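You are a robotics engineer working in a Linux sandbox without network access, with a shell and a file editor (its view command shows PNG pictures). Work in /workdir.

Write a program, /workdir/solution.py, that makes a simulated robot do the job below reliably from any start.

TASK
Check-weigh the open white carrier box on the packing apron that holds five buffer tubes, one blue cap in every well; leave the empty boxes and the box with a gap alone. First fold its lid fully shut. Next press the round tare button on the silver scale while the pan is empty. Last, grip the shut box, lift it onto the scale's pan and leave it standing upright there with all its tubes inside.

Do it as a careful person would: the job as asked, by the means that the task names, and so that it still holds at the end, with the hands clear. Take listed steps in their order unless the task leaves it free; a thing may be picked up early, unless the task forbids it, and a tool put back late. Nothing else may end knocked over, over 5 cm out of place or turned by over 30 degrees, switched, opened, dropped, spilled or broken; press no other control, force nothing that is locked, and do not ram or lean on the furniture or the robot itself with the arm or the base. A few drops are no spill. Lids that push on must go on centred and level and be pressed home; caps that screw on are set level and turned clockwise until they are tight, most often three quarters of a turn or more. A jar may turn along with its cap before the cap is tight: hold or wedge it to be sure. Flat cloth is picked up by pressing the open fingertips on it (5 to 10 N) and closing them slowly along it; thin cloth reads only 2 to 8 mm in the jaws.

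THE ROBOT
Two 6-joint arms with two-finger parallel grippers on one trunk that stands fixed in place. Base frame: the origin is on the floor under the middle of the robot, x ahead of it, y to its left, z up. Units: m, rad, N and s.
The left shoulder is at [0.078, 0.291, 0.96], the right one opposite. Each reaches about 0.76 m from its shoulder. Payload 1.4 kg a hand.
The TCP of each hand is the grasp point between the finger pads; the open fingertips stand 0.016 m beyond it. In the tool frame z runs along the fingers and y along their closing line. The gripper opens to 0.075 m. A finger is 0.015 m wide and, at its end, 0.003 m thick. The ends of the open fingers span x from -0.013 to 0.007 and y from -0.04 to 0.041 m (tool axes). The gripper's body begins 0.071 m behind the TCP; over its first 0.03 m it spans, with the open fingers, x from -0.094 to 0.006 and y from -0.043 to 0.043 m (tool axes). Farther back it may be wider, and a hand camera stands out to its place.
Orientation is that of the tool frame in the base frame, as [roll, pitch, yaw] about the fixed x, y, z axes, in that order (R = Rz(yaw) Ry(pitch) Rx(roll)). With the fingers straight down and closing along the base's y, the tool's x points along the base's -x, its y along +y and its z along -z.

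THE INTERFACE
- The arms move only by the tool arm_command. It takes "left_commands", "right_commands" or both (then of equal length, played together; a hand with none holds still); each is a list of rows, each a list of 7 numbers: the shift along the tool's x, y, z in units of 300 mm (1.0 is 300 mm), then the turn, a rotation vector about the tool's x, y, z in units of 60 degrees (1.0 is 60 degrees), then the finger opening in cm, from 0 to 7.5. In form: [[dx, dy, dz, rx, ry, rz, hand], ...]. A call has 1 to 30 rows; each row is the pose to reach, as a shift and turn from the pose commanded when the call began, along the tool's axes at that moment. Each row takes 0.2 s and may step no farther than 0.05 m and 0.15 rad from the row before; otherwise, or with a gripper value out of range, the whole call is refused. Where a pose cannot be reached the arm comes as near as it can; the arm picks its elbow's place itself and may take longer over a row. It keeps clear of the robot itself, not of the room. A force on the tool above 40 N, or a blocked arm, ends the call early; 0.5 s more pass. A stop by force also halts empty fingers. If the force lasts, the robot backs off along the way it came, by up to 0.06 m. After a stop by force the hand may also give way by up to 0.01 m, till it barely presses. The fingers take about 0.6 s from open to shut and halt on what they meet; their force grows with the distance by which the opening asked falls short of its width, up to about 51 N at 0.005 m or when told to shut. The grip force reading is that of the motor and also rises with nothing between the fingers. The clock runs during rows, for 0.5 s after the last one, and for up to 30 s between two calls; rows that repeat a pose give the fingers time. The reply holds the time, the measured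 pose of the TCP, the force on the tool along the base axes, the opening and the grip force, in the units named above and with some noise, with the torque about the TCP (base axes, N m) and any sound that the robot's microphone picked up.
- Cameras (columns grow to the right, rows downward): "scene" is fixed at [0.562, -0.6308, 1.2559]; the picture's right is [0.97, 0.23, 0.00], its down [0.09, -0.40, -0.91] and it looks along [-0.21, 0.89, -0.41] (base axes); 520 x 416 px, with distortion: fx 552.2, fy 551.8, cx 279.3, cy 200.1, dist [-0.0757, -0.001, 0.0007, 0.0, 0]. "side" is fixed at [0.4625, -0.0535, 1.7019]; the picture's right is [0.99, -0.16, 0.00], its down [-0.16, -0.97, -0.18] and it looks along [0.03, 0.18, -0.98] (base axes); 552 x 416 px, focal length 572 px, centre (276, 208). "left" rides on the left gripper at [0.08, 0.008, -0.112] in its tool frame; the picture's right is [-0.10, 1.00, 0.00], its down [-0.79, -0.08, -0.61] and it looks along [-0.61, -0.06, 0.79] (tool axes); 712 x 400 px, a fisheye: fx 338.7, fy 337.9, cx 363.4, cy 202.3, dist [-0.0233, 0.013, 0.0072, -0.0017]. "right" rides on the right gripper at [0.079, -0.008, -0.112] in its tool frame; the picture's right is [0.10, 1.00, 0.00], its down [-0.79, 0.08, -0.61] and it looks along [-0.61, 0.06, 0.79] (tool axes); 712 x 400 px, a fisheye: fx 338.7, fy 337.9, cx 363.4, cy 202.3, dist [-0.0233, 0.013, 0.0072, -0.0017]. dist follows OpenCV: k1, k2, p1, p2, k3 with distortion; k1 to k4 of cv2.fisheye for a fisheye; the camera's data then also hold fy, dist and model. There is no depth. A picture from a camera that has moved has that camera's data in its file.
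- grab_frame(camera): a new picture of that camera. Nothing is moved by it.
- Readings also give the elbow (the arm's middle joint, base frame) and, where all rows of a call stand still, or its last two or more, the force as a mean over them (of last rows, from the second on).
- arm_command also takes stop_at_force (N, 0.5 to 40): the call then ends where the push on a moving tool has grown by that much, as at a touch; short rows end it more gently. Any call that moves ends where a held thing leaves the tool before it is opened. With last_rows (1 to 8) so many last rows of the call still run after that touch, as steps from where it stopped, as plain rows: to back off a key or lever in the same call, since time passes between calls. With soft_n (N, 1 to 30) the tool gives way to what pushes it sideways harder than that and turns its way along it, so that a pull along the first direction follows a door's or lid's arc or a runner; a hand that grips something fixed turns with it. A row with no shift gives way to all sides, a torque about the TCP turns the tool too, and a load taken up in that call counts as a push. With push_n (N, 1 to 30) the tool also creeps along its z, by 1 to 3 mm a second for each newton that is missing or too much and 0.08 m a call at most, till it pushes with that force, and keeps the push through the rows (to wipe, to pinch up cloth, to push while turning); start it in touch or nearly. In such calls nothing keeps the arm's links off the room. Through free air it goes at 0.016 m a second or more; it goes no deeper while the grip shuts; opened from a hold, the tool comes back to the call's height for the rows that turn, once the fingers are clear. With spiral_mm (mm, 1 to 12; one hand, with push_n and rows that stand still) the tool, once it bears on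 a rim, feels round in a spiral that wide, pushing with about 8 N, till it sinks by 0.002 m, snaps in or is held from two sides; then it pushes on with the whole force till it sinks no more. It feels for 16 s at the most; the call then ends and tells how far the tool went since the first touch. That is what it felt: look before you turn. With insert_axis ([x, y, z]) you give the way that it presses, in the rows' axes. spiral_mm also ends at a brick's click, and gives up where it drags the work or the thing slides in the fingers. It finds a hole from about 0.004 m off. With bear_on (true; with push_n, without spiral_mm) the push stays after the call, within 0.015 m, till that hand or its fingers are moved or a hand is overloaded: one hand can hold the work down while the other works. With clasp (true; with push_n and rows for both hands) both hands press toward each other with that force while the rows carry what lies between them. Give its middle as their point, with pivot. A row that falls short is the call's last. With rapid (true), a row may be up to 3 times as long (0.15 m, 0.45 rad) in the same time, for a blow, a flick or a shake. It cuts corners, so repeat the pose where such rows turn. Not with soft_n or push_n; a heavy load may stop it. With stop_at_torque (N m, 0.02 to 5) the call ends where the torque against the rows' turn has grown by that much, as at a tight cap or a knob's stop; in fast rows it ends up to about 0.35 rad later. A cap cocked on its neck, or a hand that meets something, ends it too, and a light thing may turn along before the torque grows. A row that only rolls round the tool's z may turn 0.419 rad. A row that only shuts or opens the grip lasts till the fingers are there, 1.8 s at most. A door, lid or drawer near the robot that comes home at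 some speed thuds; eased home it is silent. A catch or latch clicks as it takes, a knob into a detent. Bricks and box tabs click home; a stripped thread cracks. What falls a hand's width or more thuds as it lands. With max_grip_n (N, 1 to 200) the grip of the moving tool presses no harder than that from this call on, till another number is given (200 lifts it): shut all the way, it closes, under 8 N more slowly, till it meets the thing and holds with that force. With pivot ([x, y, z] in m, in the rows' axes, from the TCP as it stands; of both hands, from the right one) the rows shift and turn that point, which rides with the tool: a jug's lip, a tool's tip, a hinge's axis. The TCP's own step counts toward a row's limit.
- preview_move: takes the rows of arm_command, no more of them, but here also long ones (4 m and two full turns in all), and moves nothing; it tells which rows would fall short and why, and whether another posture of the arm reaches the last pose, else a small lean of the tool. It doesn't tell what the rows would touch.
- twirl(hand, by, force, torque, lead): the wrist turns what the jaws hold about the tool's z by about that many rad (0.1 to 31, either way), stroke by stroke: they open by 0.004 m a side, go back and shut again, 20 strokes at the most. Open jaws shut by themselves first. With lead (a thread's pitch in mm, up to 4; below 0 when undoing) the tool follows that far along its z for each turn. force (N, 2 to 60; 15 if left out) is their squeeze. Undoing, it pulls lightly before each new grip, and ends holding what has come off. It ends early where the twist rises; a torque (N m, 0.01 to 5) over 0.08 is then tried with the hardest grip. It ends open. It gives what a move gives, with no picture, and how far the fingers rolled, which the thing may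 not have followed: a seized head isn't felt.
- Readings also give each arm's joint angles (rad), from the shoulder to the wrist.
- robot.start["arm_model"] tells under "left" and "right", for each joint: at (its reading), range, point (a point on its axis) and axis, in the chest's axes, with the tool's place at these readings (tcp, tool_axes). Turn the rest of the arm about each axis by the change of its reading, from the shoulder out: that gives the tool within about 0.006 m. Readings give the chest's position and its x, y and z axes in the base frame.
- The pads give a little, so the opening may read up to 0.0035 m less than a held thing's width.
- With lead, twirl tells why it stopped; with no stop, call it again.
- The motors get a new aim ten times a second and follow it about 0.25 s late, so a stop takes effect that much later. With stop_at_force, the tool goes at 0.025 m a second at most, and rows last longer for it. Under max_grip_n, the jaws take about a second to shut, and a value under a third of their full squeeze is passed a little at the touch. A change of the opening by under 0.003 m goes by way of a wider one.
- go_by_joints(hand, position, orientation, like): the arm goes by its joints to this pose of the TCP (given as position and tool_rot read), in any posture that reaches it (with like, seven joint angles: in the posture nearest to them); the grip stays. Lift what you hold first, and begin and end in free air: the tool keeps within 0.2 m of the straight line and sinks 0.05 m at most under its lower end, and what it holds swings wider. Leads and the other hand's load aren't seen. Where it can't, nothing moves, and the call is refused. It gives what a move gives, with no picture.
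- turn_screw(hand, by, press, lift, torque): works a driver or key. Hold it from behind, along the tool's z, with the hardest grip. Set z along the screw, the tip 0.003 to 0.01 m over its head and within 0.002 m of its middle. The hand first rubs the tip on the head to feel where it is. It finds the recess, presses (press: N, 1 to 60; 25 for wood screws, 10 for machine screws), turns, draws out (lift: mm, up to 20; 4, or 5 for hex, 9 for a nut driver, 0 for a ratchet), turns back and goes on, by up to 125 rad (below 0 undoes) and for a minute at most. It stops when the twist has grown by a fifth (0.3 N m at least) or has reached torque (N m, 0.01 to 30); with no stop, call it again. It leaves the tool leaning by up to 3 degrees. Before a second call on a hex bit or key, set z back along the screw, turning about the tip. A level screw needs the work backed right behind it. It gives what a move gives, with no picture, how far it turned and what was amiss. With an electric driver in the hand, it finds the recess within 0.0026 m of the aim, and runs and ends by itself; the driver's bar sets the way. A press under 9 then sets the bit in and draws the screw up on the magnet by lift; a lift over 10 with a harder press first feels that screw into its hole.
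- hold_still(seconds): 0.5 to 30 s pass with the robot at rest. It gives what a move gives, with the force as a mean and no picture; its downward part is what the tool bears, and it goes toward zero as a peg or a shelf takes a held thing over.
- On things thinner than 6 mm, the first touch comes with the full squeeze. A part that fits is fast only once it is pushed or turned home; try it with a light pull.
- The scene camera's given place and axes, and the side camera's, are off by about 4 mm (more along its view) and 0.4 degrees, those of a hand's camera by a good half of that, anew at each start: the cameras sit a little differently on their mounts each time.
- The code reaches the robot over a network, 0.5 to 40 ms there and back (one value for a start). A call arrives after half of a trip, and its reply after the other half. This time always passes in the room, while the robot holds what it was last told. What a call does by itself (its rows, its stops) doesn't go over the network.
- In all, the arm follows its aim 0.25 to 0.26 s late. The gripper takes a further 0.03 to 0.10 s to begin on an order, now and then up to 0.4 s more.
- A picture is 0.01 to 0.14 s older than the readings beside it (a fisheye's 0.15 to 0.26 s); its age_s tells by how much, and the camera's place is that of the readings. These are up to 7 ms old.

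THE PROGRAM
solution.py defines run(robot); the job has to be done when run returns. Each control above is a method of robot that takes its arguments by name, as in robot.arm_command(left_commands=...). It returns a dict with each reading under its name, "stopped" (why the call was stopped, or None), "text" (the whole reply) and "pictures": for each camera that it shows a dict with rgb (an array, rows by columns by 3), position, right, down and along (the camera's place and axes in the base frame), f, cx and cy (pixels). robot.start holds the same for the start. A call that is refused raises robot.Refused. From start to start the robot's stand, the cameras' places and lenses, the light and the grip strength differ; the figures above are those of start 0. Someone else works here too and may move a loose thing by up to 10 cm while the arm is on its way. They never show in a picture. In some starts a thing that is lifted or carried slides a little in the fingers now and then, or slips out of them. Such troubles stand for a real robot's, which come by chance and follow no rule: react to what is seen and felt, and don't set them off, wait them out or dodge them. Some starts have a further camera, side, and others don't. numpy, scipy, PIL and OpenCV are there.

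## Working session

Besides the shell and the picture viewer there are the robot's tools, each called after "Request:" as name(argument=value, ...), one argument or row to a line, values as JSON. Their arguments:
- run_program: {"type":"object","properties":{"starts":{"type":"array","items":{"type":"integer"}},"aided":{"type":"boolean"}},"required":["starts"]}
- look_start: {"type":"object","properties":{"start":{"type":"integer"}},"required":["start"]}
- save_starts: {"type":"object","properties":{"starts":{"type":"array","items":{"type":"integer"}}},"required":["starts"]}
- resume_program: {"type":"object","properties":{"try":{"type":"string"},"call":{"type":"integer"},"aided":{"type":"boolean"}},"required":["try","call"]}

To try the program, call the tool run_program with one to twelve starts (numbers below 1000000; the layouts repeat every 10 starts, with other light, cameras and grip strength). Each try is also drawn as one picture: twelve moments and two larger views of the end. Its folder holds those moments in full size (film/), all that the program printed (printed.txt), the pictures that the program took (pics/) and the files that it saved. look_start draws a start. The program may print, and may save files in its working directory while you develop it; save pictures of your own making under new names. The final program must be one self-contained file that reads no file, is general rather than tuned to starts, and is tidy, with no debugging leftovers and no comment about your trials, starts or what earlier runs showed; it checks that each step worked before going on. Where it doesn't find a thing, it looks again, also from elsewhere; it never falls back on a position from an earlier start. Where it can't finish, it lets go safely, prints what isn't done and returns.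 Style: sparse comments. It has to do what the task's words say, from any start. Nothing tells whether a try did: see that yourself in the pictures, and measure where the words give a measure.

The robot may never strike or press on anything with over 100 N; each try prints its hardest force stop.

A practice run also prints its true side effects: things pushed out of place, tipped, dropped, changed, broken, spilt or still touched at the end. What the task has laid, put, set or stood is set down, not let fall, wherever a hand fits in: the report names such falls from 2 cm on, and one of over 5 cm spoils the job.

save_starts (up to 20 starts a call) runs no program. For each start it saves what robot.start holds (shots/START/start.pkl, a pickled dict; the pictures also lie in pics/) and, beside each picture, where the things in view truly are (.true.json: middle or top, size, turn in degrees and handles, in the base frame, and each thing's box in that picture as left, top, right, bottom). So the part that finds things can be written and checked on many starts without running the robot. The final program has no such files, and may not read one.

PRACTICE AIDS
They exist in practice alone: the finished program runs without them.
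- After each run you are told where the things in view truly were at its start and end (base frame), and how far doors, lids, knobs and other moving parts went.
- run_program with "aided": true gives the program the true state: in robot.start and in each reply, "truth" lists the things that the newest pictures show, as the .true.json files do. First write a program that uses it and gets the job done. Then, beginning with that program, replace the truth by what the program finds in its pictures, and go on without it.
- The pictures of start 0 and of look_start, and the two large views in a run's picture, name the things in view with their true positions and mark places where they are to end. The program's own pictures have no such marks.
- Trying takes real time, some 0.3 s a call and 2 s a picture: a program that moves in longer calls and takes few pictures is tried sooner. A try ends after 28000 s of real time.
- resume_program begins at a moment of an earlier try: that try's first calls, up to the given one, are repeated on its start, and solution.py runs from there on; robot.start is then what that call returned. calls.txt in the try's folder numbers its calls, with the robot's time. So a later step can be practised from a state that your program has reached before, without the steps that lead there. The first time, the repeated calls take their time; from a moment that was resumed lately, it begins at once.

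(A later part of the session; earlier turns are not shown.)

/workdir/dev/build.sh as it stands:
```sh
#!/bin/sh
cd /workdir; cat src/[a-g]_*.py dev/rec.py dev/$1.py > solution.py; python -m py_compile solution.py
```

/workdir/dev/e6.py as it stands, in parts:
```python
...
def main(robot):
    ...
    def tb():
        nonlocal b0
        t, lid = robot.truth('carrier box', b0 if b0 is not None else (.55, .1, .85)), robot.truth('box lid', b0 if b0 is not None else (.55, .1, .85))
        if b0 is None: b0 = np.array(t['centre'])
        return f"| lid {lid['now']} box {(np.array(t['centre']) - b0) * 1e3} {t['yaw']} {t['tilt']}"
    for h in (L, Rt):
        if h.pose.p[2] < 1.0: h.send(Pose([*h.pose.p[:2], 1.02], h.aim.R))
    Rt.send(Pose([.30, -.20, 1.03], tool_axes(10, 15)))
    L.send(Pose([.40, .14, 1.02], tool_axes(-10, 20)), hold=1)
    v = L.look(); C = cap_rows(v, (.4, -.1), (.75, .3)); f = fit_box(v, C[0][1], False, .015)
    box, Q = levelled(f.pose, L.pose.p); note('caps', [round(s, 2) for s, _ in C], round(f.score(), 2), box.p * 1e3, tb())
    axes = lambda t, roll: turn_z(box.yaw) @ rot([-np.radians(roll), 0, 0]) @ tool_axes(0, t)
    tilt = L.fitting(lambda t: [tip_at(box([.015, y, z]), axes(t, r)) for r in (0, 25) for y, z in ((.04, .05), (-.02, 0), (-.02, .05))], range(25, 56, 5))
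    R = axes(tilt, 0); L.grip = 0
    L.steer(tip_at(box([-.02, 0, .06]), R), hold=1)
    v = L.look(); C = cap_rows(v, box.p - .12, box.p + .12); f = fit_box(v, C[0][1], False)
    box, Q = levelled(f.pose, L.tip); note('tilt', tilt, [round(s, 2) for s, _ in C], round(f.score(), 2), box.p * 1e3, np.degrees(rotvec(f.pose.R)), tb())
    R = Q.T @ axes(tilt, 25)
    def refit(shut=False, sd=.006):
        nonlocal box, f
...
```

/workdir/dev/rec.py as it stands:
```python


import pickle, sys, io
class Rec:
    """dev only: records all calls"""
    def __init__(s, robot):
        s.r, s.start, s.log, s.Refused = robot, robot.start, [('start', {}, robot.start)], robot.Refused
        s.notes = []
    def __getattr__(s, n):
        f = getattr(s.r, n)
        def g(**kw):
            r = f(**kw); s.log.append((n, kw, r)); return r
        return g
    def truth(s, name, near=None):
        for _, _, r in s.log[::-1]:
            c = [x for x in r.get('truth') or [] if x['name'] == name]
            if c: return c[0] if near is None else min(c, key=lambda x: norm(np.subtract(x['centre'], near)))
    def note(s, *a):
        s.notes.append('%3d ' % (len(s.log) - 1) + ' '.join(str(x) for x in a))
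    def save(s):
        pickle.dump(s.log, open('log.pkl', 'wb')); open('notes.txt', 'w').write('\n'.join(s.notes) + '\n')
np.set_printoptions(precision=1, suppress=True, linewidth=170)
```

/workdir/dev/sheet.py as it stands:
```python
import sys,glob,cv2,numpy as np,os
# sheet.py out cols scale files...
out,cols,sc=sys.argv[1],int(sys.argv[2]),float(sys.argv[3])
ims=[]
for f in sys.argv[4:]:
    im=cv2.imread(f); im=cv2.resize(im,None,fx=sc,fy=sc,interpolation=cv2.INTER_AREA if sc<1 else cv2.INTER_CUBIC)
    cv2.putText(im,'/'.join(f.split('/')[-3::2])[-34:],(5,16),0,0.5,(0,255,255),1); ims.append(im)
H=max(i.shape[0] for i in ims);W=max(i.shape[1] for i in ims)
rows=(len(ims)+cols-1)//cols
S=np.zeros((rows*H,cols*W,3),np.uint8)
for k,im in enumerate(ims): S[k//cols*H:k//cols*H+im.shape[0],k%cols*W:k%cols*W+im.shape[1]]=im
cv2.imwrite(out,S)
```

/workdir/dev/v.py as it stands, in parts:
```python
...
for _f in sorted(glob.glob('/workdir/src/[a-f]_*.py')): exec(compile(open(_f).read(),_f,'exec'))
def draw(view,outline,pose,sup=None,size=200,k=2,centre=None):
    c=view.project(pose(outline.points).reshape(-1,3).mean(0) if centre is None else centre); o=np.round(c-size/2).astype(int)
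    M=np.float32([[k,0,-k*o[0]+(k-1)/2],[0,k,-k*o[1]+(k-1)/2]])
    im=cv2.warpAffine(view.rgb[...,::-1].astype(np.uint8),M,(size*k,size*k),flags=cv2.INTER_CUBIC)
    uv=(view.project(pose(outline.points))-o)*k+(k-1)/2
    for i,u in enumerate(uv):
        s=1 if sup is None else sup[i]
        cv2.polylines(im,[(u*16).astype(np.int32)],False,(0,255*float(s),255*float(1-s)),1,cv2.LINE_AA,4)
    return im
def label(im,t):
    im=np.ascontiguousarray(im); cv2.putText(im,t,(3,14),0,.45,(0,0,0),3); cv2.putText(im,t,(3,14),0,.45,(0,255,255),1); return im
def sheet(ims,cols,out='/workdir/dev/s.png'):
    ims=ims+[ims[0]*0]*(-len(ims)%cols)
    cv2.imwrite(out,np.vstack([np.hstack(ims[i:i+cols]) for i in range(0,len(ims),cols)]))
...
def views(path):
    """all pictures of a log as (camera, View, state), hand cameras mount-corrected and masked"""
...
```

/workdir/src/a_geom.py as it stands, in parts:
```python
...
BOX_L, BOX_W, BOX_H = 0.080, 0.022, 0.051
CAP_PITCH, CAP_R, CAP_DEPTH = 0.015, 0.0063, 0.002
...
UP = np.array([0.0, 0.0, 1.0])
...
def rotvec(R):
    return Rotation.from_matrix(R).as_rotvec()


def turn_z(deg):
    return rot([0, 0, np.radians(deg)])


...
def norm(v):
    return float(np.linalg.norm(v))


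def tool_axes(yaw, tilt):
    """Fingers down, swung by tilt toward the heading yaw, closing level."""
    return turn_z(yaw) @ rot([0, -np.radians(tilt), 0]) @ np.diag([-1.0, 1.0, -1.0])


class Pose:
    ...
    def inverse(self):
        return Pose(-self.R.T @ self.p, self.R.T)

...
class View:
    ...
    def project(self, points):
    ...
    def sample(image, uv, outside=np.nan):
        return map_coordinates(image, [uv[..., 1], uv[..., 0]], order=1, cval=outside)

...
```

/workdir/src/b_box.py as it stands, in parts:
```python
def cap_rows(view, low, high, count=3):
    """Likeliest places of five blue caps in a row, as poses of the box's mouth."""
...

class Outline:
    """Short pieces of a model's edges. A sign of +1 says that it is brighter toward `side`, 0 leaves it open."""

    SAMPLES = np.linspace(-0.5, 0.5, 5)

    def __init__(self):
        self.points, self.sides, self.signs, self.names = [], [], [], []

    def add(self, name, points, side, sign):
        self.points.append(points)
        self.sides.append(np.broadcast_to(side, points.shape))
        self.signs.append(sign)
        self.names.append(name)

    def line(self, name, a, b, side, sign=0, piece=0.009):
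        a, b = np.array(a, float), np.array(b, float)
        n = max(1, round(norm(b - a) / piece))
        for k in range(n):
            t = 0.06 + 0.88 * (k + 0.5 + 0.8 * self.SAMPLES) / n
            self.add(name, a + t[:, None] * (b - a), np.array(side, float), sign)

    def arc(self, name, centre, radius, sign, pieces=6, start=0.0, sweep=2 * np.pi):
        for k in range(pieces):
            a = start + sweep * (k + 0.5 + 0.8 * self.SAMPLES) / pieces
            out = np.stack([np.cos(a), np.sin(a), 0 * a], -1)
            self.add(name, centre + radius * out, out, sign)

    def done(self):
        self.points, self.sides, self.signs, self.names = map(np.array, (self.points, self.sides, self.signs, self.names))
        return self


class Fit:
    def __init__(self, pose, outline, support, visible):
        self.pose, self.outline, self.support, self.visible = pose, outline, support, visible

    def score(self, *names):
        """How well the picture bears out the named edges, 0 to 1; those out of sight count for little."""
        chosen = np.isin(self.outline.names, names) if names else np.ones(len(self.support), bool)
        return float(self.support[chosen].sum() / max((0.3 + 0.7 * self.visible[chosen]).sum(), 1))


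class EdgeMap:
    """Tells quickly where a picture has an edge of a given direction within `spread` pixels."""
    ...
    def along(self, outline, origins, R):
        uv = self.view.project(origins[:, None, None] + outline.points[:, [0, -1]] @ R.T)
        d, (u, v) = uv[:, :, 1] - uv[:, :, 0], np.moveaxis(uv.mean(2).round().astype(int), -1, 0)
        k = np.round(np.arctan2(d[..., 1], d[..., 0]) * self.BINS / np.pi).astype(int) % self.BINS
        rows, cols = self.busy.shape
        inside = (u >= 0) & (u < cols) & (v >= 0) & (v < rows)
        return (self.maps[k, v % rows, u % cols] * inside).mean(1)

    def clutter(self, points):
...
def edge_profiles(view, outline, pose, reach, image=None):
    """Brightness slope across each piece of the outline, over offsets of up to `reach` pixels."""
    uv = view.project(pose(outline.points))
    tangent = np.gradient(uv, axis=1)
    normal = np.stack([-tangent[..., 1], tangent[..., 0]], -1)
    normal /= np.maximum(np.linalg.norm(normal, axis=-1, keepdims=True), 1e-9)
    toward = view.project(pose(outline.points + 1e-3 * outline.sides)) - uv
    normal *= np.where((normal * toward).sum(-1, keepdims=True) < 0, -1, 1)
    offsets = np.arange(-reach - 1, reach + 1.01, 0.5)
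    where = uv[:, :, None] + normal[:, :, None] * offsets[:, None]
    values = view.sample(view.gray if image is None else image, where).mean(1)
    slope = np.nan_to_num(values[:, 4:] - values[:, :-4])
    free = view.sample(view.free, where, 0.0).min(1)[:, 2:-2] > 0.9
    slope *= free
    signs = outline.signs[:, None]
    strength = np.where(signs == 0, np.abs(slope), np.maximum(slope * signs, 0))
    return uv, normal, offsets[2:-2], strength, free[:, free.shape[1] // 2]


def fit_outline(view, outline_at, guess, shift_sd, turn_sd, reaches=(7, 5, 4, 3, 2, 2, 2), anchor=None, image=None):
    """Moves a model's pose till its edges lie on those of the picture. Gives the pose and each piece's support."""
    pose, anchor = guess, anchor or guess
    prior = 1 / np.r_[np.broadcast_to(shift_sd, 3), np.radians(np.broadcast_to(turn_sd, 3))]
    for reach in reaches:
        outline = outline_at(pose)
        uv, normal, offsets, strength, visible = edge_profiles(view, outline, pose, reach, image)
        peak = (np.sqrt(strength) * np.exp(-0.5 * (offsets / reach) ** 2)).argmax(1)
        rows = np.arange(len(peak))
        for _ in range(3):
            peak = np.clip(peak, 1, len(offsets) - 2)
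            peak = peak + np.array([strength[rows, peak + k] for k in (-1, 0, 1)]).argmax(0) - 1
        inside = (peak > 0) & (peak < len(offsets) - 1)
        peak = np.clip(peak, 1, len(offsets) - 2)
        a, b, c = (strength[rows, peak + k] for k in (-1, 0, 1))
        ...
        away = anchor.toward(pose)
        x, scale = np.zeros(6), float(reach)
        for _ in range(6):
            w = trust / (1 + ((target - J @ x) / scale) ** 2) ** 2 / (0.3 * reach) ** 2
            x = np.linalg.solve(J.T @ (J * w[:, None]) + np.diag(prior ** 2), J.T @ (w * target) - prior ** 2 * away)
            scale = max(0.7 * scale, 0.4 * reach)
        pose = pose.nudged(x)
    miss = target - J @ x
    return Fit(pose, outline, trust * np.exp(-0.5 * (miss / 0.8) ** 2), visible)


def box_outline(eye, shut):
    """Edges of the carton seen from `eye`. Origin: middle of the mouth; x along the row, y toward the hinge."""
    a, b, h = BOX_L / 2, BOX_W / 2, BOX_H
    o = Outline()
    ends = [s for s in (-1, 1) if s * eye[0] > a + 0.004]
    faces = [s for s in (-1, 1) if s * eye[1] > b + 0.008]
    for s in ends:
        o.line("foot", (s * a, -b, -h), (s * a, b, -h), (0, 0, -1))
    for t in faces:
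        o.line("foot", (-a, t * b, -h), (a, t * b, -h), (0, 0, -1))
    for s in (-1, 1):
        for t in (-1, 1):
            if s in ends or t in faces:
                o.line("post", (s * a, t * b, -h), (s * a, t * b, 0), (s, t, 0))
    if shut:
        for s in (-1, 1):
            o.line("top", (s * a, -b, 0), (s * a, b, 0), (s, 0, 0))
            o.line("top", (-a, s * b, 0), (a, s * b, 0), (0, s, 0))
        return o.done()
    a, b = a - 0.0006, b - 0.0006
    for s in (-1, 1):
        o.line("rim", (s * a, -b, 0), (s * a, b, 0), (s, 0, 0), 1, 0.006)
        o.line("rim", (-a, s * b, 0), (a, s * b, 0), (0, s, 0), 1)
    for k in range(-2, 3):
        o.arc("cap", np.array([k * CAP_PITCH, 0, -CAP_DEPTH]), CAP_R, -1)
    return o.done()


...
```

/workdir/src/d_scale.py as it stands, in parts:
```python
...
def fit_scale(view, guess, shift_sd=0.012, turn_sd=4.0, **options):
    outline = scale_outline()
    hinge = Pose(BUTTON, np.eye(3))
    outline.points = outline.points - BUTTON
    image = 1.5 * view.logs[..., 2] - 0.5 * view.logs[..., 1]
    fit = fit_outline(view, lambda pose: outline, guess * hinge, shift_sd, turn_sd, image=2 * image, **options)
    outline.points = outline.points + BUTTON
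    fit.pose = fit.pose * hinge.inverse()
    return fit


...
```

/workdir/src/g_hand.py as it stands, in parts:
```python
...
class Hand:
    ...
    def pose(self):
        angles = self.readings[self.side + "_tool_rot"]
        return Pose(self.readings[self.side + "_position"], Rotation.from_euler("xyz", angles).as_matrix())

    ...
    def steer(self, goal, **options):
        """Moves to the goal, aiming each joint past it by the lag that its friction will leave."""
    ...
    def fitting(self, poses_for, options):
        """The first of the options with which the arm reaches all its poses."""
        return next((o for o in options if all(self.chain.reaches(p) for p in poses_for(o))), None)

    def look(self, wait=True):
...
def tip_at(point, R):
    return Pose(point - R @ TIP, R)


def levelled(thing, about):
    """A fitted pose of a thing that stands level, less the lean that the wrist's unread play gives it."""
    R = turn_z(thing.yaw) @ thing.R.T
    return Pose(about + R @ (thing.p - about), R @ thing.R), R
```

View /workdir/dev/s.png

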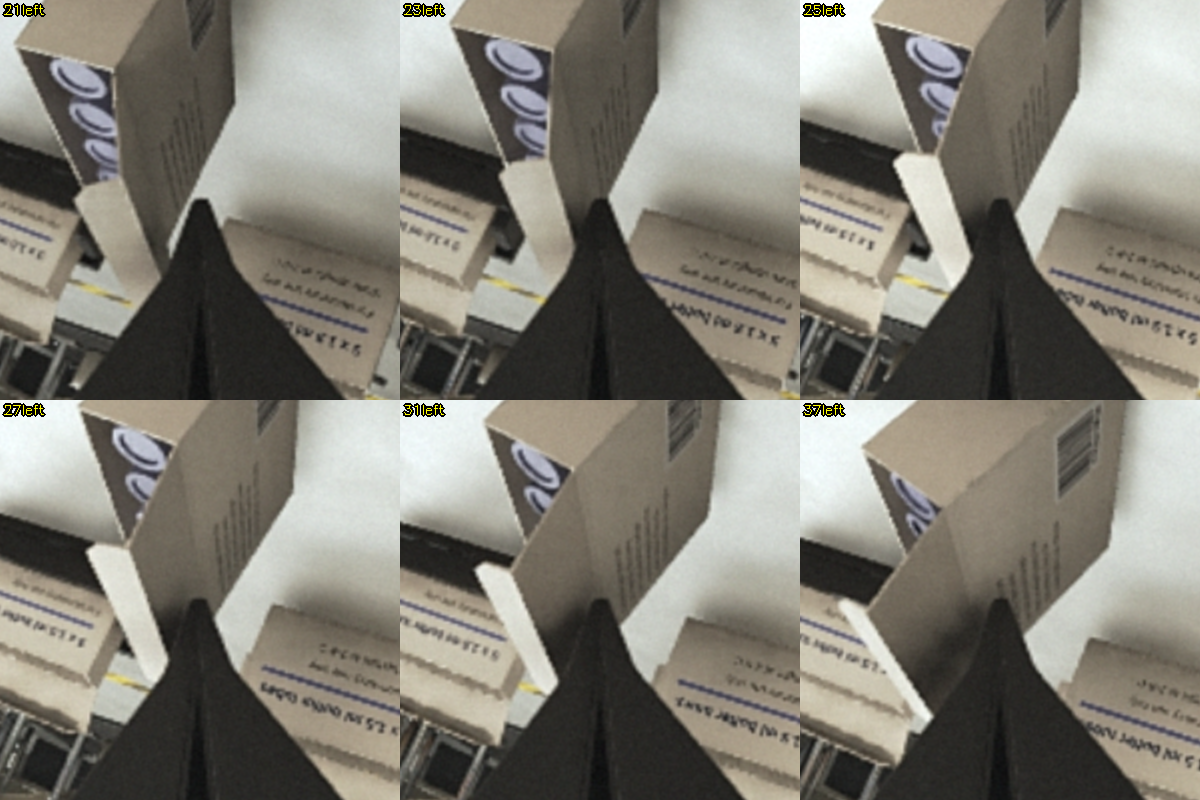

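```bash
cd /workdir; python - <<'E'
s=open('src/b_box.py').read()
a=s.index('class Outline:'); b=s.index('class Fit:')
s=s[:a]+'''class Outline:
    """Short pieces of a model's edges.

    A sign of +1 says that it is brighter toward `side`, 0 leaves that open. A piece shows if one of its faces does.
    """

    SAMPLES = np.linspace(-0.5, 0.5, 5)

    def __init__(self):
        self.pieces = []

    def line(self, name, a, b, side, sign=0, piece=0.009, faces=(UP, UP)):
        a, b = np.array(a, float), np.array(b, float)
        n = max(1, round(norm(b - a) / piece))
        for k in range(n):
            t = 0.06 + 0.88 * (k + 0.5 + 0.8 * self.SAMPLES) / n
            self.pieces.append((name, a + t[:, None] * (b - a), [side] * len(t), sign, faces))

    def arc(self, name, centre, radius, sign, pieces=6, start=0.0, sweep=2 * np.pi):
        for k in range(pieces):
            a = start + sweep * (k + 0.5 + 0.8 * self.SAMPLES) / pieces
            out = np.stack([np.cos(a), np.sin(a), 0 * a], -1)
            self.pieces.append((name, centre + radius * out, out, sign, (UP, UP)))

    def done(self):
        self.names, self.points, self.sides, self.signs, self.faces = map(np.array, zip(*self.pieces))
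        return self

    def facing(self, eyes):
        """Which pieces show to eyes at these places in the model's frame."""
        rays = np.asarray(eyes)[..., None, :] - self.points[:, 2]
        rays /= np.linalg.norm(rays, axis=-1, keepdims=True)
        return (rays[..., None, :] * self.faces).sum(-1).max(-1) > 0.05


'''+s[b:]
s=s.replace('''    def __init__(self, pose, outline, support, visible):
        self.pose, self.outline, self.support, self.visible = pose, outline, support, visible
''','''    def __init__(self, pose, outline, support, weight):
        self.pose, self.outline, self.support, self.weight = pose, outline, support, weight
''').replace("max((0.3 + 0.7 * self.visible[chosen]).sum(), 1))","max(self.weight[chosen].sum(), 1))")
s=s.replace('''        return (self.maps[k, v % rows, u % cols] * inside).mean(1)
''','''        facing = outline.facing((self.view.eye - origins) @ R)
        return (np.where(inside, self.maps[k, v % rows, u % cols], 0.2) * facing).sum(1) / np.maximum(facing.sum(1), 1)
''')
s=s.replace('''    free = view.sample(view.free, where, 0.0).min(1)[:, 2:-2] > 0.9
''','''    free = view.sample(view.free, where, 0.0).min(1)[:, 2:-2] > 0.9
    facing = outline.facing(pose.inverse()(view.eye))
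''').replace("slope *= free\n","slope *= free * facing[:, None]\n").replace("strength, free[:, free.shape[1] // 2]","strength, facing * (0.3 + 0.7 * free[:, free.shape[1] // 2])")
s=s.replace("def fit_outline(view, outline_at,","def fit_outline(view, outline,").replace("        outline = outline_at(pose)\n","").replace("strength, visible = edge","strength, weight = edge").replace("(miss / 0.8) ** 2), visible)","(miss / 0.8) ** 2), weight)")
a=s.index('def box_outline')
s=s[:a]+'''def box_outline(shut):
    """Edges of the carton. Origin: middle of the mouth; x along the row, y toward the hinge."""
    a, b, h = BOX_L / 2, BOX_W / 2, BOX_H
    o = Outline()
    for s in (-1, 1):
        end, flank = (s, 0, 0), (0, s, 0)
        o.line("foot", (s * a, -b, -h), (s * a, b, -h), -UP, faces=(end, end))
        o.line("foot", (-a, s * b, -h), (a, s * b, -h), -UP, faces=(flank, flank))
        for t in (-1, 1):
            o.line("post", (s * a, t * b, -h), (s * a, t * b, 0), (s, t, 0), faces=(end, (0, t, 0)))
        if shut:
            o.line("top", (s * a, -b, 0), (s * a, b, 0), end, faces=(UP, end))
            o.line("top", (-a, s * b, 0), (a, s * b, 0), flank, faces=(UP, flank))
        else:
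            i, j = a - 0.0006, b - 0.0006
            o.line("rim", (s * i, -j, 0), (s * i, j, 0), end, 1, 0.006)
            o.line("rim", (-i, s * j, 0), (i, s * j, 0), flank, 1)
    for k in () if shut else range(-2, 3):
        o.arc("cap%d" % k, np.array([k * CAP_PITCH, 0, -CAP_DEPTH]), CAP_R, -1)
    return o.done()


OPEN_BOX, SHUT_BOX = box_outline(False), box_outline(True)


def search(view, outline, guess, reach, turns=(0,), step=0.003, count=4):
    """The best fit of an outline among upright places within reach of the guess."""
    edges = EdgeMap(view, 3)
    span = np.arange(-round(reach / step), round(reach / step) + 1) * step
    grid = np.stack(np.meshgrid(span, span, 0.0), -1).reshape(-1, 3)
    sight = (guess.p - view.eye) / norm(guess.p - view.eye)
    side = np.cross(sight, UP) / norm(np.cross(sight, UP))
    across = np.array([side, np.cross(sight, side), sight])
    origins = guess.p + np.concatenate([(grid + (0, 0, d)) @ across for d in (-0.008, 0, 0.008)])
    trials = []
    for turn in turns:
        R = turn_z(turn) @ guess.R
        score = edges.along(outline, origins, R)
        for _ in range(count):
            best = origins[score.argmax()]
            trials.append((score.max(), Pose(best, R)))
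            score[np.linalg.norm((origins - best) @ across[:2].T, axis=1) < 2 * step] = 0
    trials.sort(key=lambda t: -t[0])
    return max((fit_outline(view, outline, pose, 0.008, 4.0) for pose in [guess] + [p for _, p in trials[:count]]), key=Fit.score)


def fit_box(view, guess, shut, shift_sd=0.01, turn_sd=4.0, **options):
    return fit_outline(view, SHUT_BOX if shut else OPEN_BOX, guess, shift_sd, turn_sd, **options)
'''
open('src/b_box.py','w').write(s)
s=open('src/d_scale.py').read()
s=s.replace("lambda pose: outline","outline")
open('src/d_scale.py','w').write(s)
s=open('dev/v.py').read()
s=s.replace("def draw(view,outline,pose,sup=None,","def drawfit(view,f,**k): return draw(view,f.outline,f.pose,np.where(f.weight>0,f.support,-1),**k)\ndef draw(view,outline,pose,sup=None,").replace("        cv2.polylines","        if s<0: continue\n        cv2.polylines")
open('dev/v.py','w').write(s)
E
cat > dev/t9.py <<'E'
from v import *
V={st['call']:(v,st) for n,v,st in views('/workdir/runs/007_start1/log.pkl') if n=='left'}
v=V[7][0]; f=fit_box(v,cap_rows(v,(.45,-.05),(.65,.15))[0][1],False); ims=[]
for c in (10,15,23,29,33,39):
    v=V[c][0]; t=time.time(); g=search(v,OPEN_BOX,f.pose,.02); print(c,round(g.score(),2),(g.pose.p-f.pose.p)*1e3,np.degrees(rotvec(g.pose.R)),round(time.time()-t,1)); f=g
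    ims.append(drawfit(v,g,size=200))
sheet(ims,3)
E
cd dev; python t9.py
```

```text
10 0.59 [-3.5 -6.5 -0.7] [ 2.6  3.6 -1.5] 0.1
15 0.47 [-0.4 -2.8  0.2] [ 2.3  4.5 -1.9] 0.1
23 0.58 [2.4 0.  2. ] [ 2.5  4.1 -1.8] 0.1
29 0.57 [ 0.1 -5.4  0.3] [ 9.1  4.4 -2.1] 0.1
33 0.46 [ 0.5 -3.8  0.3] [13.7  4.3 -2.3] 0.1
39 0.37 [-0.2 -5.4 -1.3] [19.1  4.6 -2.5] 0.1
```

View /workdir/dev/s.png

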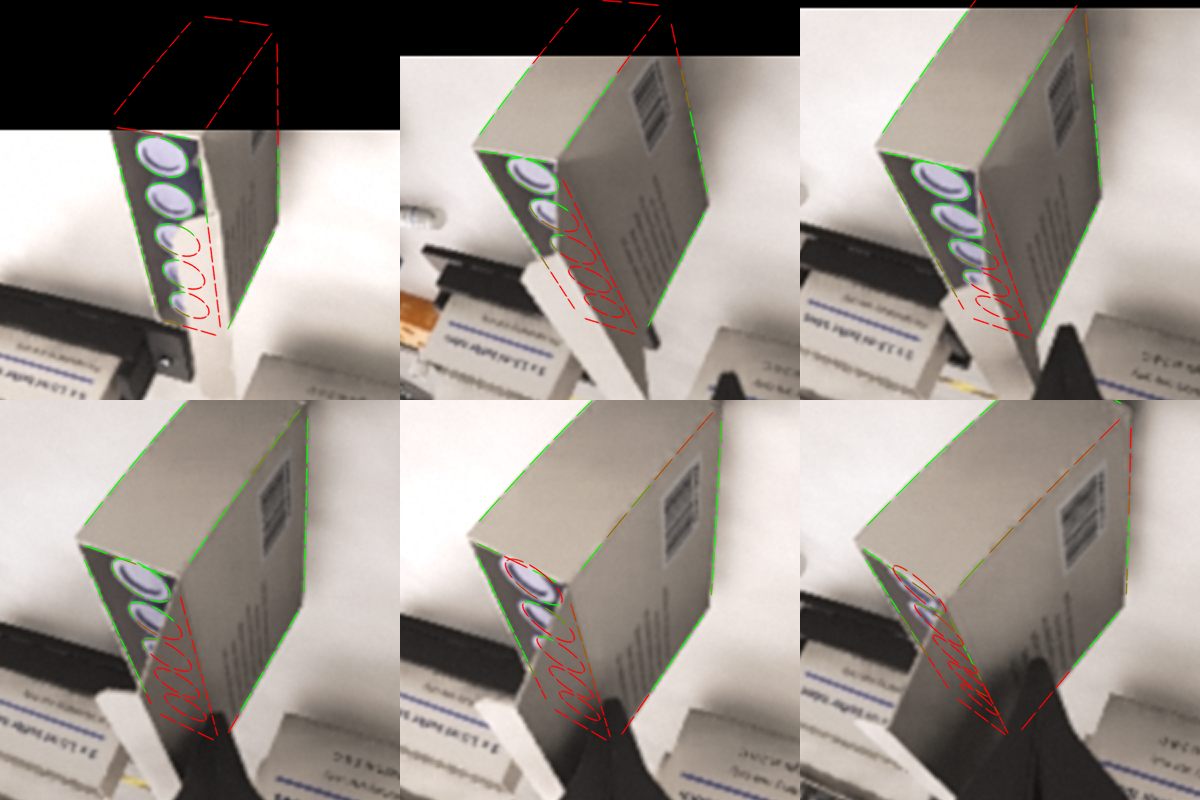

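```bash
cd /workdir; python - <<'E'
s=open('dev/e6.py').read()
a=s.index("    axes = lambda")
s=s[:a]+'''    swing = lambda t: np.degrees(np.arcsin((.577 * np.cos(np.radians(t)) - .19) / np.sin(np.radians(t))))
    axes = lambda t: tool_axes(box.yaw + swing(t), t)
    tilt = L.fitting(lambda t: [tip_at(box([.012, y, z]), axes(t)) for y in (-.01, .045) for z in (-.01, .05)], range(40, 61, 5))
    R = axes(tilt); L.grip = 0
    L.steer(tip_at(box([-.03, 0, .06]), R), hold=1)
    v = L.look(); C = cap_rows(v, box.p - .12, box.p + .12); f = search(v, OPEN_BOX, C[0][1], .012)
    box, Q = levelled(f.pose, L.tip); note('tilt', tilt, [round(s, 2) for s, _ in C], round(f.score(), 2), box.p * 1e3, np.degrees(rotvec(f.pose.R)), tb())
    R = Q.T @ axes(tilt)
    def refit(outline=OPEN_BOX):
        nonlocal box, f
        v = L.look(); f = search(v, outline, f.pose, .012); b2, _ = levelled(f.pose, L.tip)
        note('refit', box.inverse()(b2.p) * 1e3, round(b2.yaw, 1), round(f.score(), 2), np.degrees(rotvec(f.pose.R)), tb()); box = b2
    def step(y, z):
        nonlocal f
        r = L.steer(tip_at(box([.005, y, z]), R), step=.004); f = search(L.look(False), OPEN_BOX, f.pose, .006)
        note((y, z), box.inverse()(L.tip) * 1e3, r.get('heard', ''), 'fit', round(f.score(), 2), np.degrees(rotvec(f.pose.R)), tb())
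    L.steer(tip_at(box([-.005, .045, .045]), R)); L.steer(tip_at(box([.005, .047, .02]), R)); refit()
    L.steer(tip_at(box([.005, .044, .002]), R), step=.01); refit()
    for y, z in ((.036, .002), (.030, .006), (.024, .011), (.019, .014), (.014, .015), (.009, .015), (.005, .014), (.002, .010), (0, .006), (-.001, .002), (-.001, -.002), (-.001, -.005)): step(y, z)
    L.steer(tip_at(box([0, -.001, .03]), R), step=.01); refit(SHUT_BOX)
    R = Q.T @ tool_axes(box.yaw, tilt); L.grip = .075
    L.steer(tip_at(box([-.02, 0, .04]), R), hold=2); refit(SHUT_BOX)
'''
open('dev/e7.py','w').write(s)
E
dev/build.sh e7
```

```text
(no output)
```

Request:
run_program(
  starts=[0,1],
  aided=true,
)

```text
start 0: the program ran to its end; ended at 32 s after 44 calls; force stops 0; side effects: none; picture: runs/008_start0/film.png
truly, at the start (base frame, m): box lid middle [0.6, 0.167, 0.883], turned to 120.0 degrees (shut 0.0, open 115.0); check scale tare button middle [0.512, -0.095, 0.839], slid to -0.0 (shut 0.0, open 0.002); carrier box middle [0.6, 0.15, 0.845], turned 0.0 degrees; check scale pan top [0.588, -0.05, 0.838], turned -90.0 degrees; packed small tube middle [0.57, 0.15, 0.845], turned 0.0 degrees; packed small tube middle [0.585, 0.15, 0.845], turned 37.0 degrees; packed small tube middle [0.6, 0.15, 0.845], turned 74.0 degrees; packed small tube middle [0.615, 0.15, 0.845], turned 111.0 degrees; check scale middle [0.57, -0.05, 0.829], turned -90.0 degrees; packed small tube middle [0.63, 0.15, 0.845], turned 148.0 degrees; top drawer middle [0.542, 0.19, 0.655], slid to 0.0 (shut 0.0, open 0.34)
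truly, at the end (base frame, m): box lid middle [0.592, 0.144, 0.872], turned to 7.4 degrees (shut 0.0, open 115.0); check scale tare button middle [0.512, -0.095, 0.839], slid to -0.0 (shut 0.0, open 0.002); carrier box middle [0.592, 0.146, 0.845], turned -1.0 degrees; check scale pan top [0.588, -0.05, 0.838], turned -90.0 degrees; packed small tube middle [0.577, 0.146, 0.845], turned 36.0 degrees; packed small tube middle [0.562, 0.146, 0.845], turned -1.0 degrees; packed small tube middle [0.592, 0.146, 0.845], turned 73.0 degrees; packed small tube middle [0.607, 0.146, 0.845], turned 110.0 degrees; packed small tube middle [0.622, 0.145, 0.845], turned 147.0 degrees; carrier box middle [0.735, 0.195, 0.845], turned -82.0 degrees; box lid middle [0.752, 0.197, 0.883], turned to 120.0 degrees (shut 0.0, open 115.0); loose small tube middle [0.69, -0.002, 0.826], turned 1.0 degrees; check scale middle [0.57, -0.05, 0.829], turned -90.0 degrees; carrier box middle [0.75, 0.05, 0.851], turned -90.0 degrees; box lid middle [0.767, 0.05, 0.889], turned to 120.0 degrees (shut 0.0, open 115.0); packed small tube middle [0.812, 0.15, 0.845], turned 52.0 degrees
truly, parts that move: box lid turns from 0 (shut) to 115 (open) degrees: 120 at the start, 120 to 120 on the way, 120 at the end; check scale tare button slides from 0 (shut) to 2 (open) mm: -0 at the start, -0 to -0 on the way, -0 at the end; top drawer slides from 0 (shut) to 340 (open) mm: 0 at the start, 0 to 0 on the way, 0 at the end; box lid turns from 0 (shut) to 115 (open) degrees: 120 at the start, 31.2 to 120 on the way, 31.2 at the end; box lid turns from 0 (shut) to 115 (open) degrees: 120 at the start, 120 to 120 on the way, 120 at the end; box lid turns from 0 (shut) to 115 (open) degrees: 120 at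 the start, 120 to 120 on the way, 120 at the end; box lid turns from 0 (shut) to 115 (open) degrees: 20.2 at the start, 16.8 to 20.2 on the way, 16.8 at the end; box lid turns from 0 (shut) to 115 (open) degrees: 20.2 at the start, 20.2 to 20.2 on the way, 20.2 at the end

start 1: the program ran to its end; ended at 34 s after 44 calls; force stops 0; side effects: none; picture: runs/008_start1/film.png
truly, at the start (base frame, m): box lid middle [0.55, 0.067, 0.883], turned to 120.0 degrees (shut 0.0, open 115.0); check scale tare button middle [0.462, -0.195, 0.839], slid to -0.0 (shut 0.0, open 0.002); carrier box middle [0.55, 0.05, 0.845], turned 0.0 degrees; check scale pan top [0.538, -0.15, 0.838], turned -90.0 degrees; check scale middle [0.52, -0.15, 0.829], turned -90.0 degrees; packed small tube middle [0.52, 0.05, 0.845], turned 0.0 degrees; packed small tube middle [0.535, 0.05, 0.845], turned 37.0 degrees; packed small tube middle [0.55, 0.05, 0.845], turned 74.0 degrees; packed small tube middle [0.565, 0.05, 0.845], turned 111.0 degrees; packed small tube middle [0.58, 0.05, 0.845], turned 148.0 degrees; loose small tube middle [0.64, -0.102, 0.826], turned 1.0 degrees
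truly, at the end (base frame, m): box lid middle [0.545, 0.047, 0.871], turned to -0.0 degrees (shut 0.0, open 115.0); check scale tare button middle [0.462, -0.195, 0.839], slid to -0.0 (shut 0.0, open 0.002); carrier box middle [0.545, 0.05, 0.845], turned 0.0 degrees; check scale pan top [0.538, -0.15, 0.838], turned -90.0 degrees; packed small tube middle [0.545, 0.05, 0.845], turned 74.0 degrees; packed small tube middle [0.53, 0.05, 0.845], turned 37.0 degrees; packed small tube middle [0.56, 0.05, 0.845], turned 111.0 degrees; packed small tube middle [0.515, 0.05, 0.845], turned 0.0 degrees; packed small tube middle [0.575, 0.05, 0.845], turned 148.0 degrees; box lid middle [0.702, 0.097, 0.883], turned to 120.0 degrees (shut 0.0, open 115.0); carrier box middle [0.685, 0.095, 0.845], turned -82.0 degrees; carrier box middle [0.7, -0.05, 0.851], turned -90.0 degrees; box lid middle [0.717, -0.05, 0.889], turned to 120.0 degrees (shut 0.0, open 115.0); loose small tube middle [0.64, -0.102, 0.826], turned 1.0 degrees; check scale middle [0.52, -0.15, 0.829], turned -90.0 degrees; packed small tube middle [0.762, 0.05, 0.845], turned 52.0 degrees
truly, parts that move: box lid turns from 0 (shut) to 115 (open) degrees: 120 at the start, 120 to 120 on the way, 120 at the end; check scale tare button slides from 0 (shut) to 2 (open) mm: -0 at the start, -0 to -0 on the way, -0 at the end; box lid turns from 0 (shut) to 115 (open) degrees: 120 at the start, 24.5 to 120 on the way, 24.5 at the end; box lid turns from 0 (shut) to 115 (open) degrees: 120 at the start, 120 to 120 on the way, 120 at the end; top drawer slides from 0 (shut) to 340 (open) mm: 0 at the start, 0 to 0 on the way, 0 at the end; check button slides from 0 (shut) to 4 (open) mm: -0 at the start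, -0 to -0 on the way, -0 at the end; box lid turns from 0 (shut) to 115 (open) degrees: 120 at the start, 120 to 120 on the way, 120 at the end; box lid turns from 0 (shut) to 115 (open) degrees: 21.1 at the start, 21.1 to 21.1 on the way, 21.1 at the end
```

```bash
cd /workdir; for i in 0 1; do cut -c1-150 runs/008_start$i/notes.txt; echo; done
```

```text
  4 caps [0.14, 0.05, 0.03] 0.83 [609.6 136.8 864.7] | lid 120.0 box [0. 0. 0.] 0.0 0
  7 tilt 40 [0.19, 0.03, 0.02] 0.82 [603.7 148.3 875.2] [-1.  -2.2 -1.9] | lid 120.0 box [0. 0. 0.] 0.0 0
 11 refit [-1.   1.6  0.1] -1.8 0.84 [-0.4 -2.8 -1.8] | lid 120.0 box [0. 0. 0.] 0.0 0
 14 refit [-0.9 -2.9  0.7] -2.1 0.84 [-0.1 -2.6 -2.1] | lid 120.0 box [0. 0. 0.] 0.0 0
 16 (0.036, 0.002) [ 4.1 36.2  1.6]  fit 0.84 [-0.4 -2.6 -2.1] | lid 120.0 box [0. 0. 0.] 0.0 0
 18 (0.03, 0.006) [ 4.4 30.1  5.7]  fit 0.81 [-1.4 -2.6 -2.2] | lid 116.5 box [0. 0. 0.] 0.0 0
 20 (0.024, 0.011) [ 4.4 24.5 11.1]  fit 0.77 [-0.4 -2.7 -2. ] | lid 103.5 box [0. 0. 0.] 0.0 0
 22 (0.019, 0.014) [ 4.3 18.7 12.9]  fit 0.78 [-0.4 -2.8 -2.2] | lid 93.4 box [0. 0. 0.] 0.0 0
 24 (0.014, 0.015) [ 5.3 14.  16.7]  fit 0.76 [-0.5 -2.7 -2.1] | lid 85.8 box [0. 0. 0.] 0.0 0
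 26 (0.009, 0.015) [ 4.9  9.9 15.7]  fit 0.7 [-0.8 -3.  -2.3] | lid 74.3 box [0. 0. 0.] 0.0 0
 28 (0.005, 0.014) [ 4.   4.5 12.3]  fit 0.52 [-0.8 -2.6 -2.3] | lid 52.8 box [0. 0. 0.] 0.0 0
 30 (0.002, 0.01) [3.9 1.8 9.2]  fit 0.42 [-0.2 -2.1 -2.2] | lid 31.2 box [0. 0. 0.] 0.0 0
 32 (0, 0.006) [ 6.1 -0.6  7.3]  fit 0.22 [-0.9 -2.7 -2.4] | lid 20.2 box [ 0. -2.  1.] 0.0 3
 34 (-0.001, 0.002) [ 8.9 -0.2  6.5]  fit 0.26 [ 4.  -0.9 -1.5] | lid 20.2 box [ 0. -3.  1.] 0.0 7
 36 (-0.001, -0.002) [9.7 0.4 5.2]  fit 0.24 [ 2.4 -1.3 -1.9] | lid 16.8 box [ 0. -2.  1.] 0.0 2
 38 (-0.001, -0.005) [9.6 0.2 3.4]  fit 0.23 [-0.9  1.1 -1.3] | lid 8.1 box [ 0. -2.  0.] 0.0 0
 41 refit [-4.1 -2.9 -0.1] -2.7 0.56 [-2.6 -2.2 -2.7] | lid 7.4 box [-8. -4.  0.] -1.0 0
 44 refit [-6.  -0.8  7.1] -3.5 0.42 [-1.1 -6.1 -3.6] | lid 7.4 box [-8. -4.  0.] -1.0 0

  4 caps [0.09, 0.07, 0.03] 0.71 [552.6  48.9 858.5] | lid 120.0 box [0. 0. 0.] 0.0 0
  7 tilt 40 [0.17, 0.03, 0.03] 0.77 [558.5  59.9 858.6] [ 3.   3.8 -1.9] | lid 120.0 box [0. 0. 0.] 0.0 0
 11 refit [-3.3 -1.   1.5] -1.3 0.8 [ 3.3  4.3 -1.4] | lid 120.0 box [0. 0. 0.] 0.0 0
 14 refit [-1.6 -2.5  0.2] -1.6 0.81 [ 3.3  4.6 -1.7] | lid 120.0 box [0. 0. 0.] 0.0 0
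 16 (0.036, 0.002) [ 5.1 36.2  3.2]  fit 0.84 [ 3.3  4.6 -1.8] | lid 120.0 box [0. 0. 0.] 0.0 0
 18 (0.03, 0.006) [ 5.1 29.6  7.1]  fit 0.83 [ 3.1  4.5 -2. ] | lid 111.3 box [0. 0. 0.] 0.0 0
 20 (0.024, 0.011) [ 5.  23.5 12.2]  fit 0.79 [ 3.3  4.3 -1.9] | lid 99.7 box [0. 0. 0.] 0.0 0
 22 (0.019, 0.014) [ 4.6 19.1 13.8]  fit 0.72 [ 3.3  4.3 -1.8] | lid 89.7 box [0. 0. 0.] 0.0 0
 24 (0.014, 0.015) [ 4.2 13.6 16.5]  fit 0.71 [ 3.   4.  -1.9] | lid 78.3 box [0. 0. 0.] 0.0 0
 26 (0.009, 0.015) [ 4.6  8.8 14.6]  fit 0.56 [ 2.7  3.7 -2.3] | lid 64.7 box [0. 0. 0.] 0.0 0
 28 (0.005, 0.014) [ 3.9  5.2 13.8]  fit 0.5 [ 3.1  4.7 -1.8] | lid 46.3 box [0. 0. 0.] 0.0 0
 30 (0.002, 0.01) [ 4.7  1.3 10.4]  fit 0.28 [ 3.5  4.3 -2. ] | lid 24.5 box [0. 0. 0.] 0.0 0
 32 (0, 0.006) [5.6 0.2 9.1]  fit 0.23 [ 4.3  3.7 -2. ] | lid 21.1 box [ 0. -3.  1.] 0.0 5
 34 (-0.001, 0.002) [ 9.7 -0.2  8. ]  fit 0.2 [ 8.4  2.  -2.5] | lid 17.0 box [ 1. -4.  2.] 0.0 7
 36 (-0.001, -0.002) [10.6 -0.5  4. ] thud fit 0.23 [ 5.2  1.8 -3.6] | lid -0.0 box [ 0. -1.  0.] 0.0 0
 38 (-0.001, -0.005) [10.9 -0.8  3.5]  fit 0.3 [ 6.2  2.1 -4.1] | lid -0.0 box [ 1. -1.  0.] 0.0 0
 41 refit [14.3 -0.   0.7] -0.5 0.41 [ 7.7  6.5 -0.9] | lid -0.0 box [-5.  0.  0.] 0.0 0
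 44 refit [-16.8   2.   -1.6] -1.6 0.38 [ 4.2  3.8 -1.8] | lid -0.0 box [-5.  0.  0.] 0.0 0
```

```bash
cd /workdir
python dev/sheet.py dev/s.png 2 1 runs/008_start{0,1}/pics/030_left.png runs/008_start{0,1}/pics/041_left.png runs/008_start{0,1}/pics/044_left.png
```

```text
[ WARN:0@0.007] global loadsave.cpp:275 findDecoder imread_('runs/008_start0/pics/030_left.png'): can't open/read file: check file path/integrity
Traceback (most recent call last):
  File "/workdir/dev/sheet.py", line 6, in <module>
    im=cv2.imread(f); im=cv2.resize(im,None,fx=sc,fy=sc,interpolation=cv2.INTER_AREA if sc<1 else cv2.INTER_CUBIC)
                         ~~~~~~~~~~^^^^^^^^^^^^^^^^^^^^^^^^^^^^^^^^^^^^^^^^^^^^^^^^^^^^^^^^^^^^^^^^^^^^^^^^^^^^^^^
cv2.error: OpenCV(4.12.0) /io/opencv/modules/imgproc/src/resize.cpp:4208: error: (-215:Assertion failed) !ssize.empty() in function 'resize'
```

View /workdir/dev/s.png

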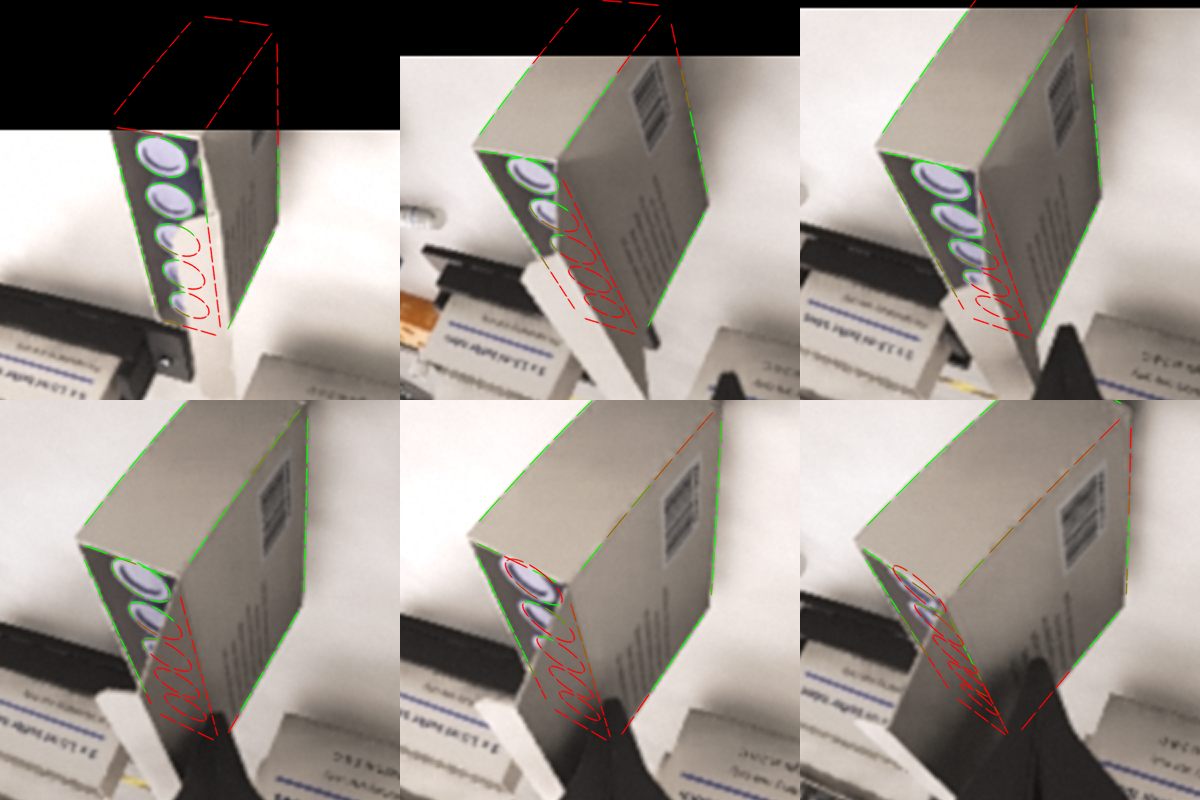

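```bash
cd /workdir/dev; cat > show.py <<'E'
from v import *
# show.py cols u0 v0 w h k run:call,call ... : fixed window of pictures
cols,u0,v0,w,h=map(int,sys.argv[1:6]); k=float(sys.argv[6]); ims=[]
for a in sys.argv[7:]:
    run,calls=a.split(':'); calls=[int(c) for c in calls.split(',')]
    L=pickle.load(open(f'/workdir/runs/{run}/log.pkl','rb'))
    for c in calls:
        for n,p in L[c][2]['pictures'].items():
            im=np.zeros((h,w,3),np.uint8); x=np.asarray(p['rgb'])[v0:v0+h,u0:u0+w,::-1]; im[:x.shape[0],:x.shape[1]]=x
            ims.append(label(cv2.resize(im,None,fx=k,fy=k,interpolation=cv2.INTER_CUBIC),f'{run}:{c}{n}'))
sheet(ims,cols)
E
python show.py 4 220 0 240 230 1.5 008_start0:30,34,41,44 008_start1:30,34,41,44
```

```text
(no output)
```

View /workdir/dev/s.png

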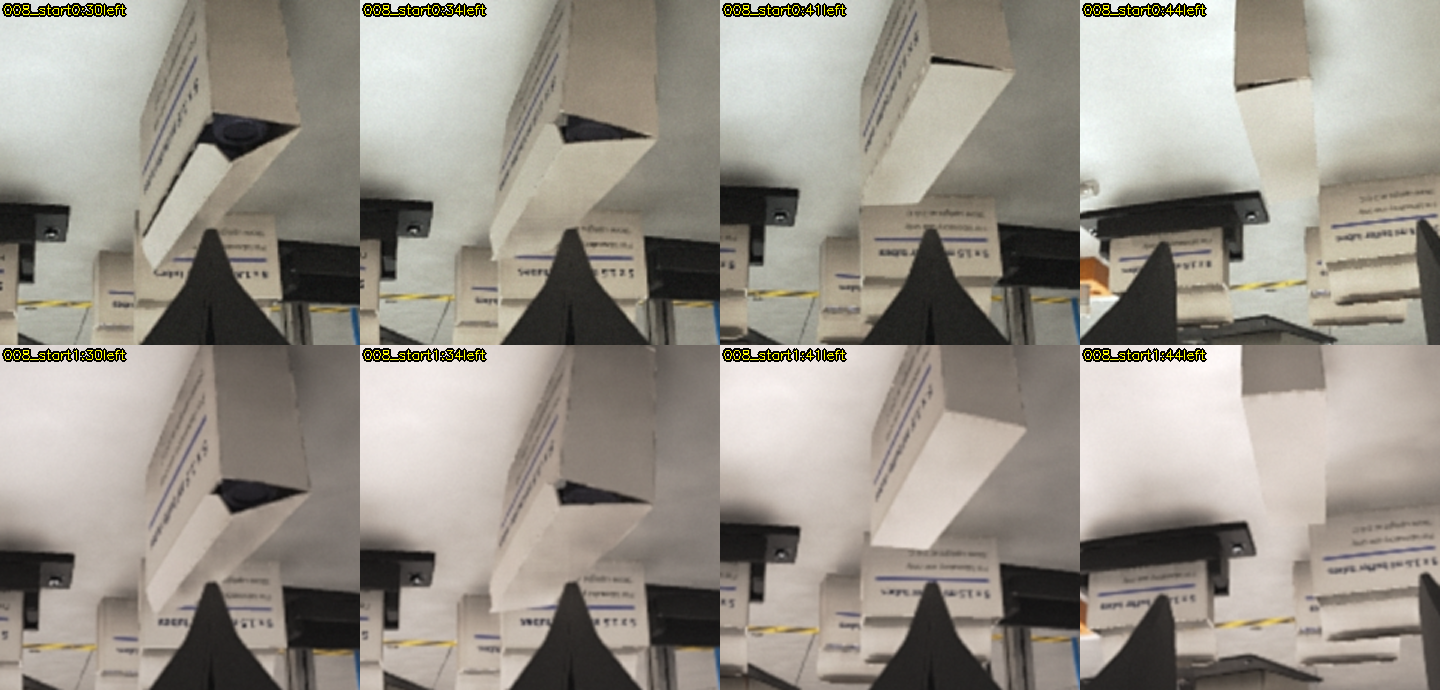

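```bash
cd /workdir/dev; cat > t10.py <<'E'
from v import *
ims=[]
for run,c0,c,side in(('008_start0',7,16,-1),('008_start1',7,16,-1),('007_start0',7,21,1),('007_start2',7,21,1)):
    V={st['call']:(v,st) for n,v,st in views(f'/workdir/runs/{run}/log.pkl') if n=='left'}
    v=V[c0][0]; f=fit_box(v,cap_rows(v,(.45,-.05),(.68,.25))[0][1],False)
    v=V[c][0]; f=search(v,OPEN_BOX,f.pose,.02)
    z,x=np.mgrid[.005:-.055:-.000125,-.045:.045:.000125]
    uv=v.project(f.pose(np.stack([x,x*0+side*.011,z],-1))).astype(np.float32)
    im=cv2.remap(v.rgb[...,::-1].astype(np.uint8),uv[...,0],uv[...,1],cv2.INTER_CUBIC)
    for k in range(0,6): cv2.line(im,(0,40+80*k),(30,40+80*k),(0,0,255))
    for k in range(0,9): cv2.line(im,(40+80*k,0),(40+80*k,20),(0,0,255))
    ims.append(label(im,f'{run} {f.score():.2f}'))
sheet(ims,2)
E
python t10.py
```

```text
(no output)
```

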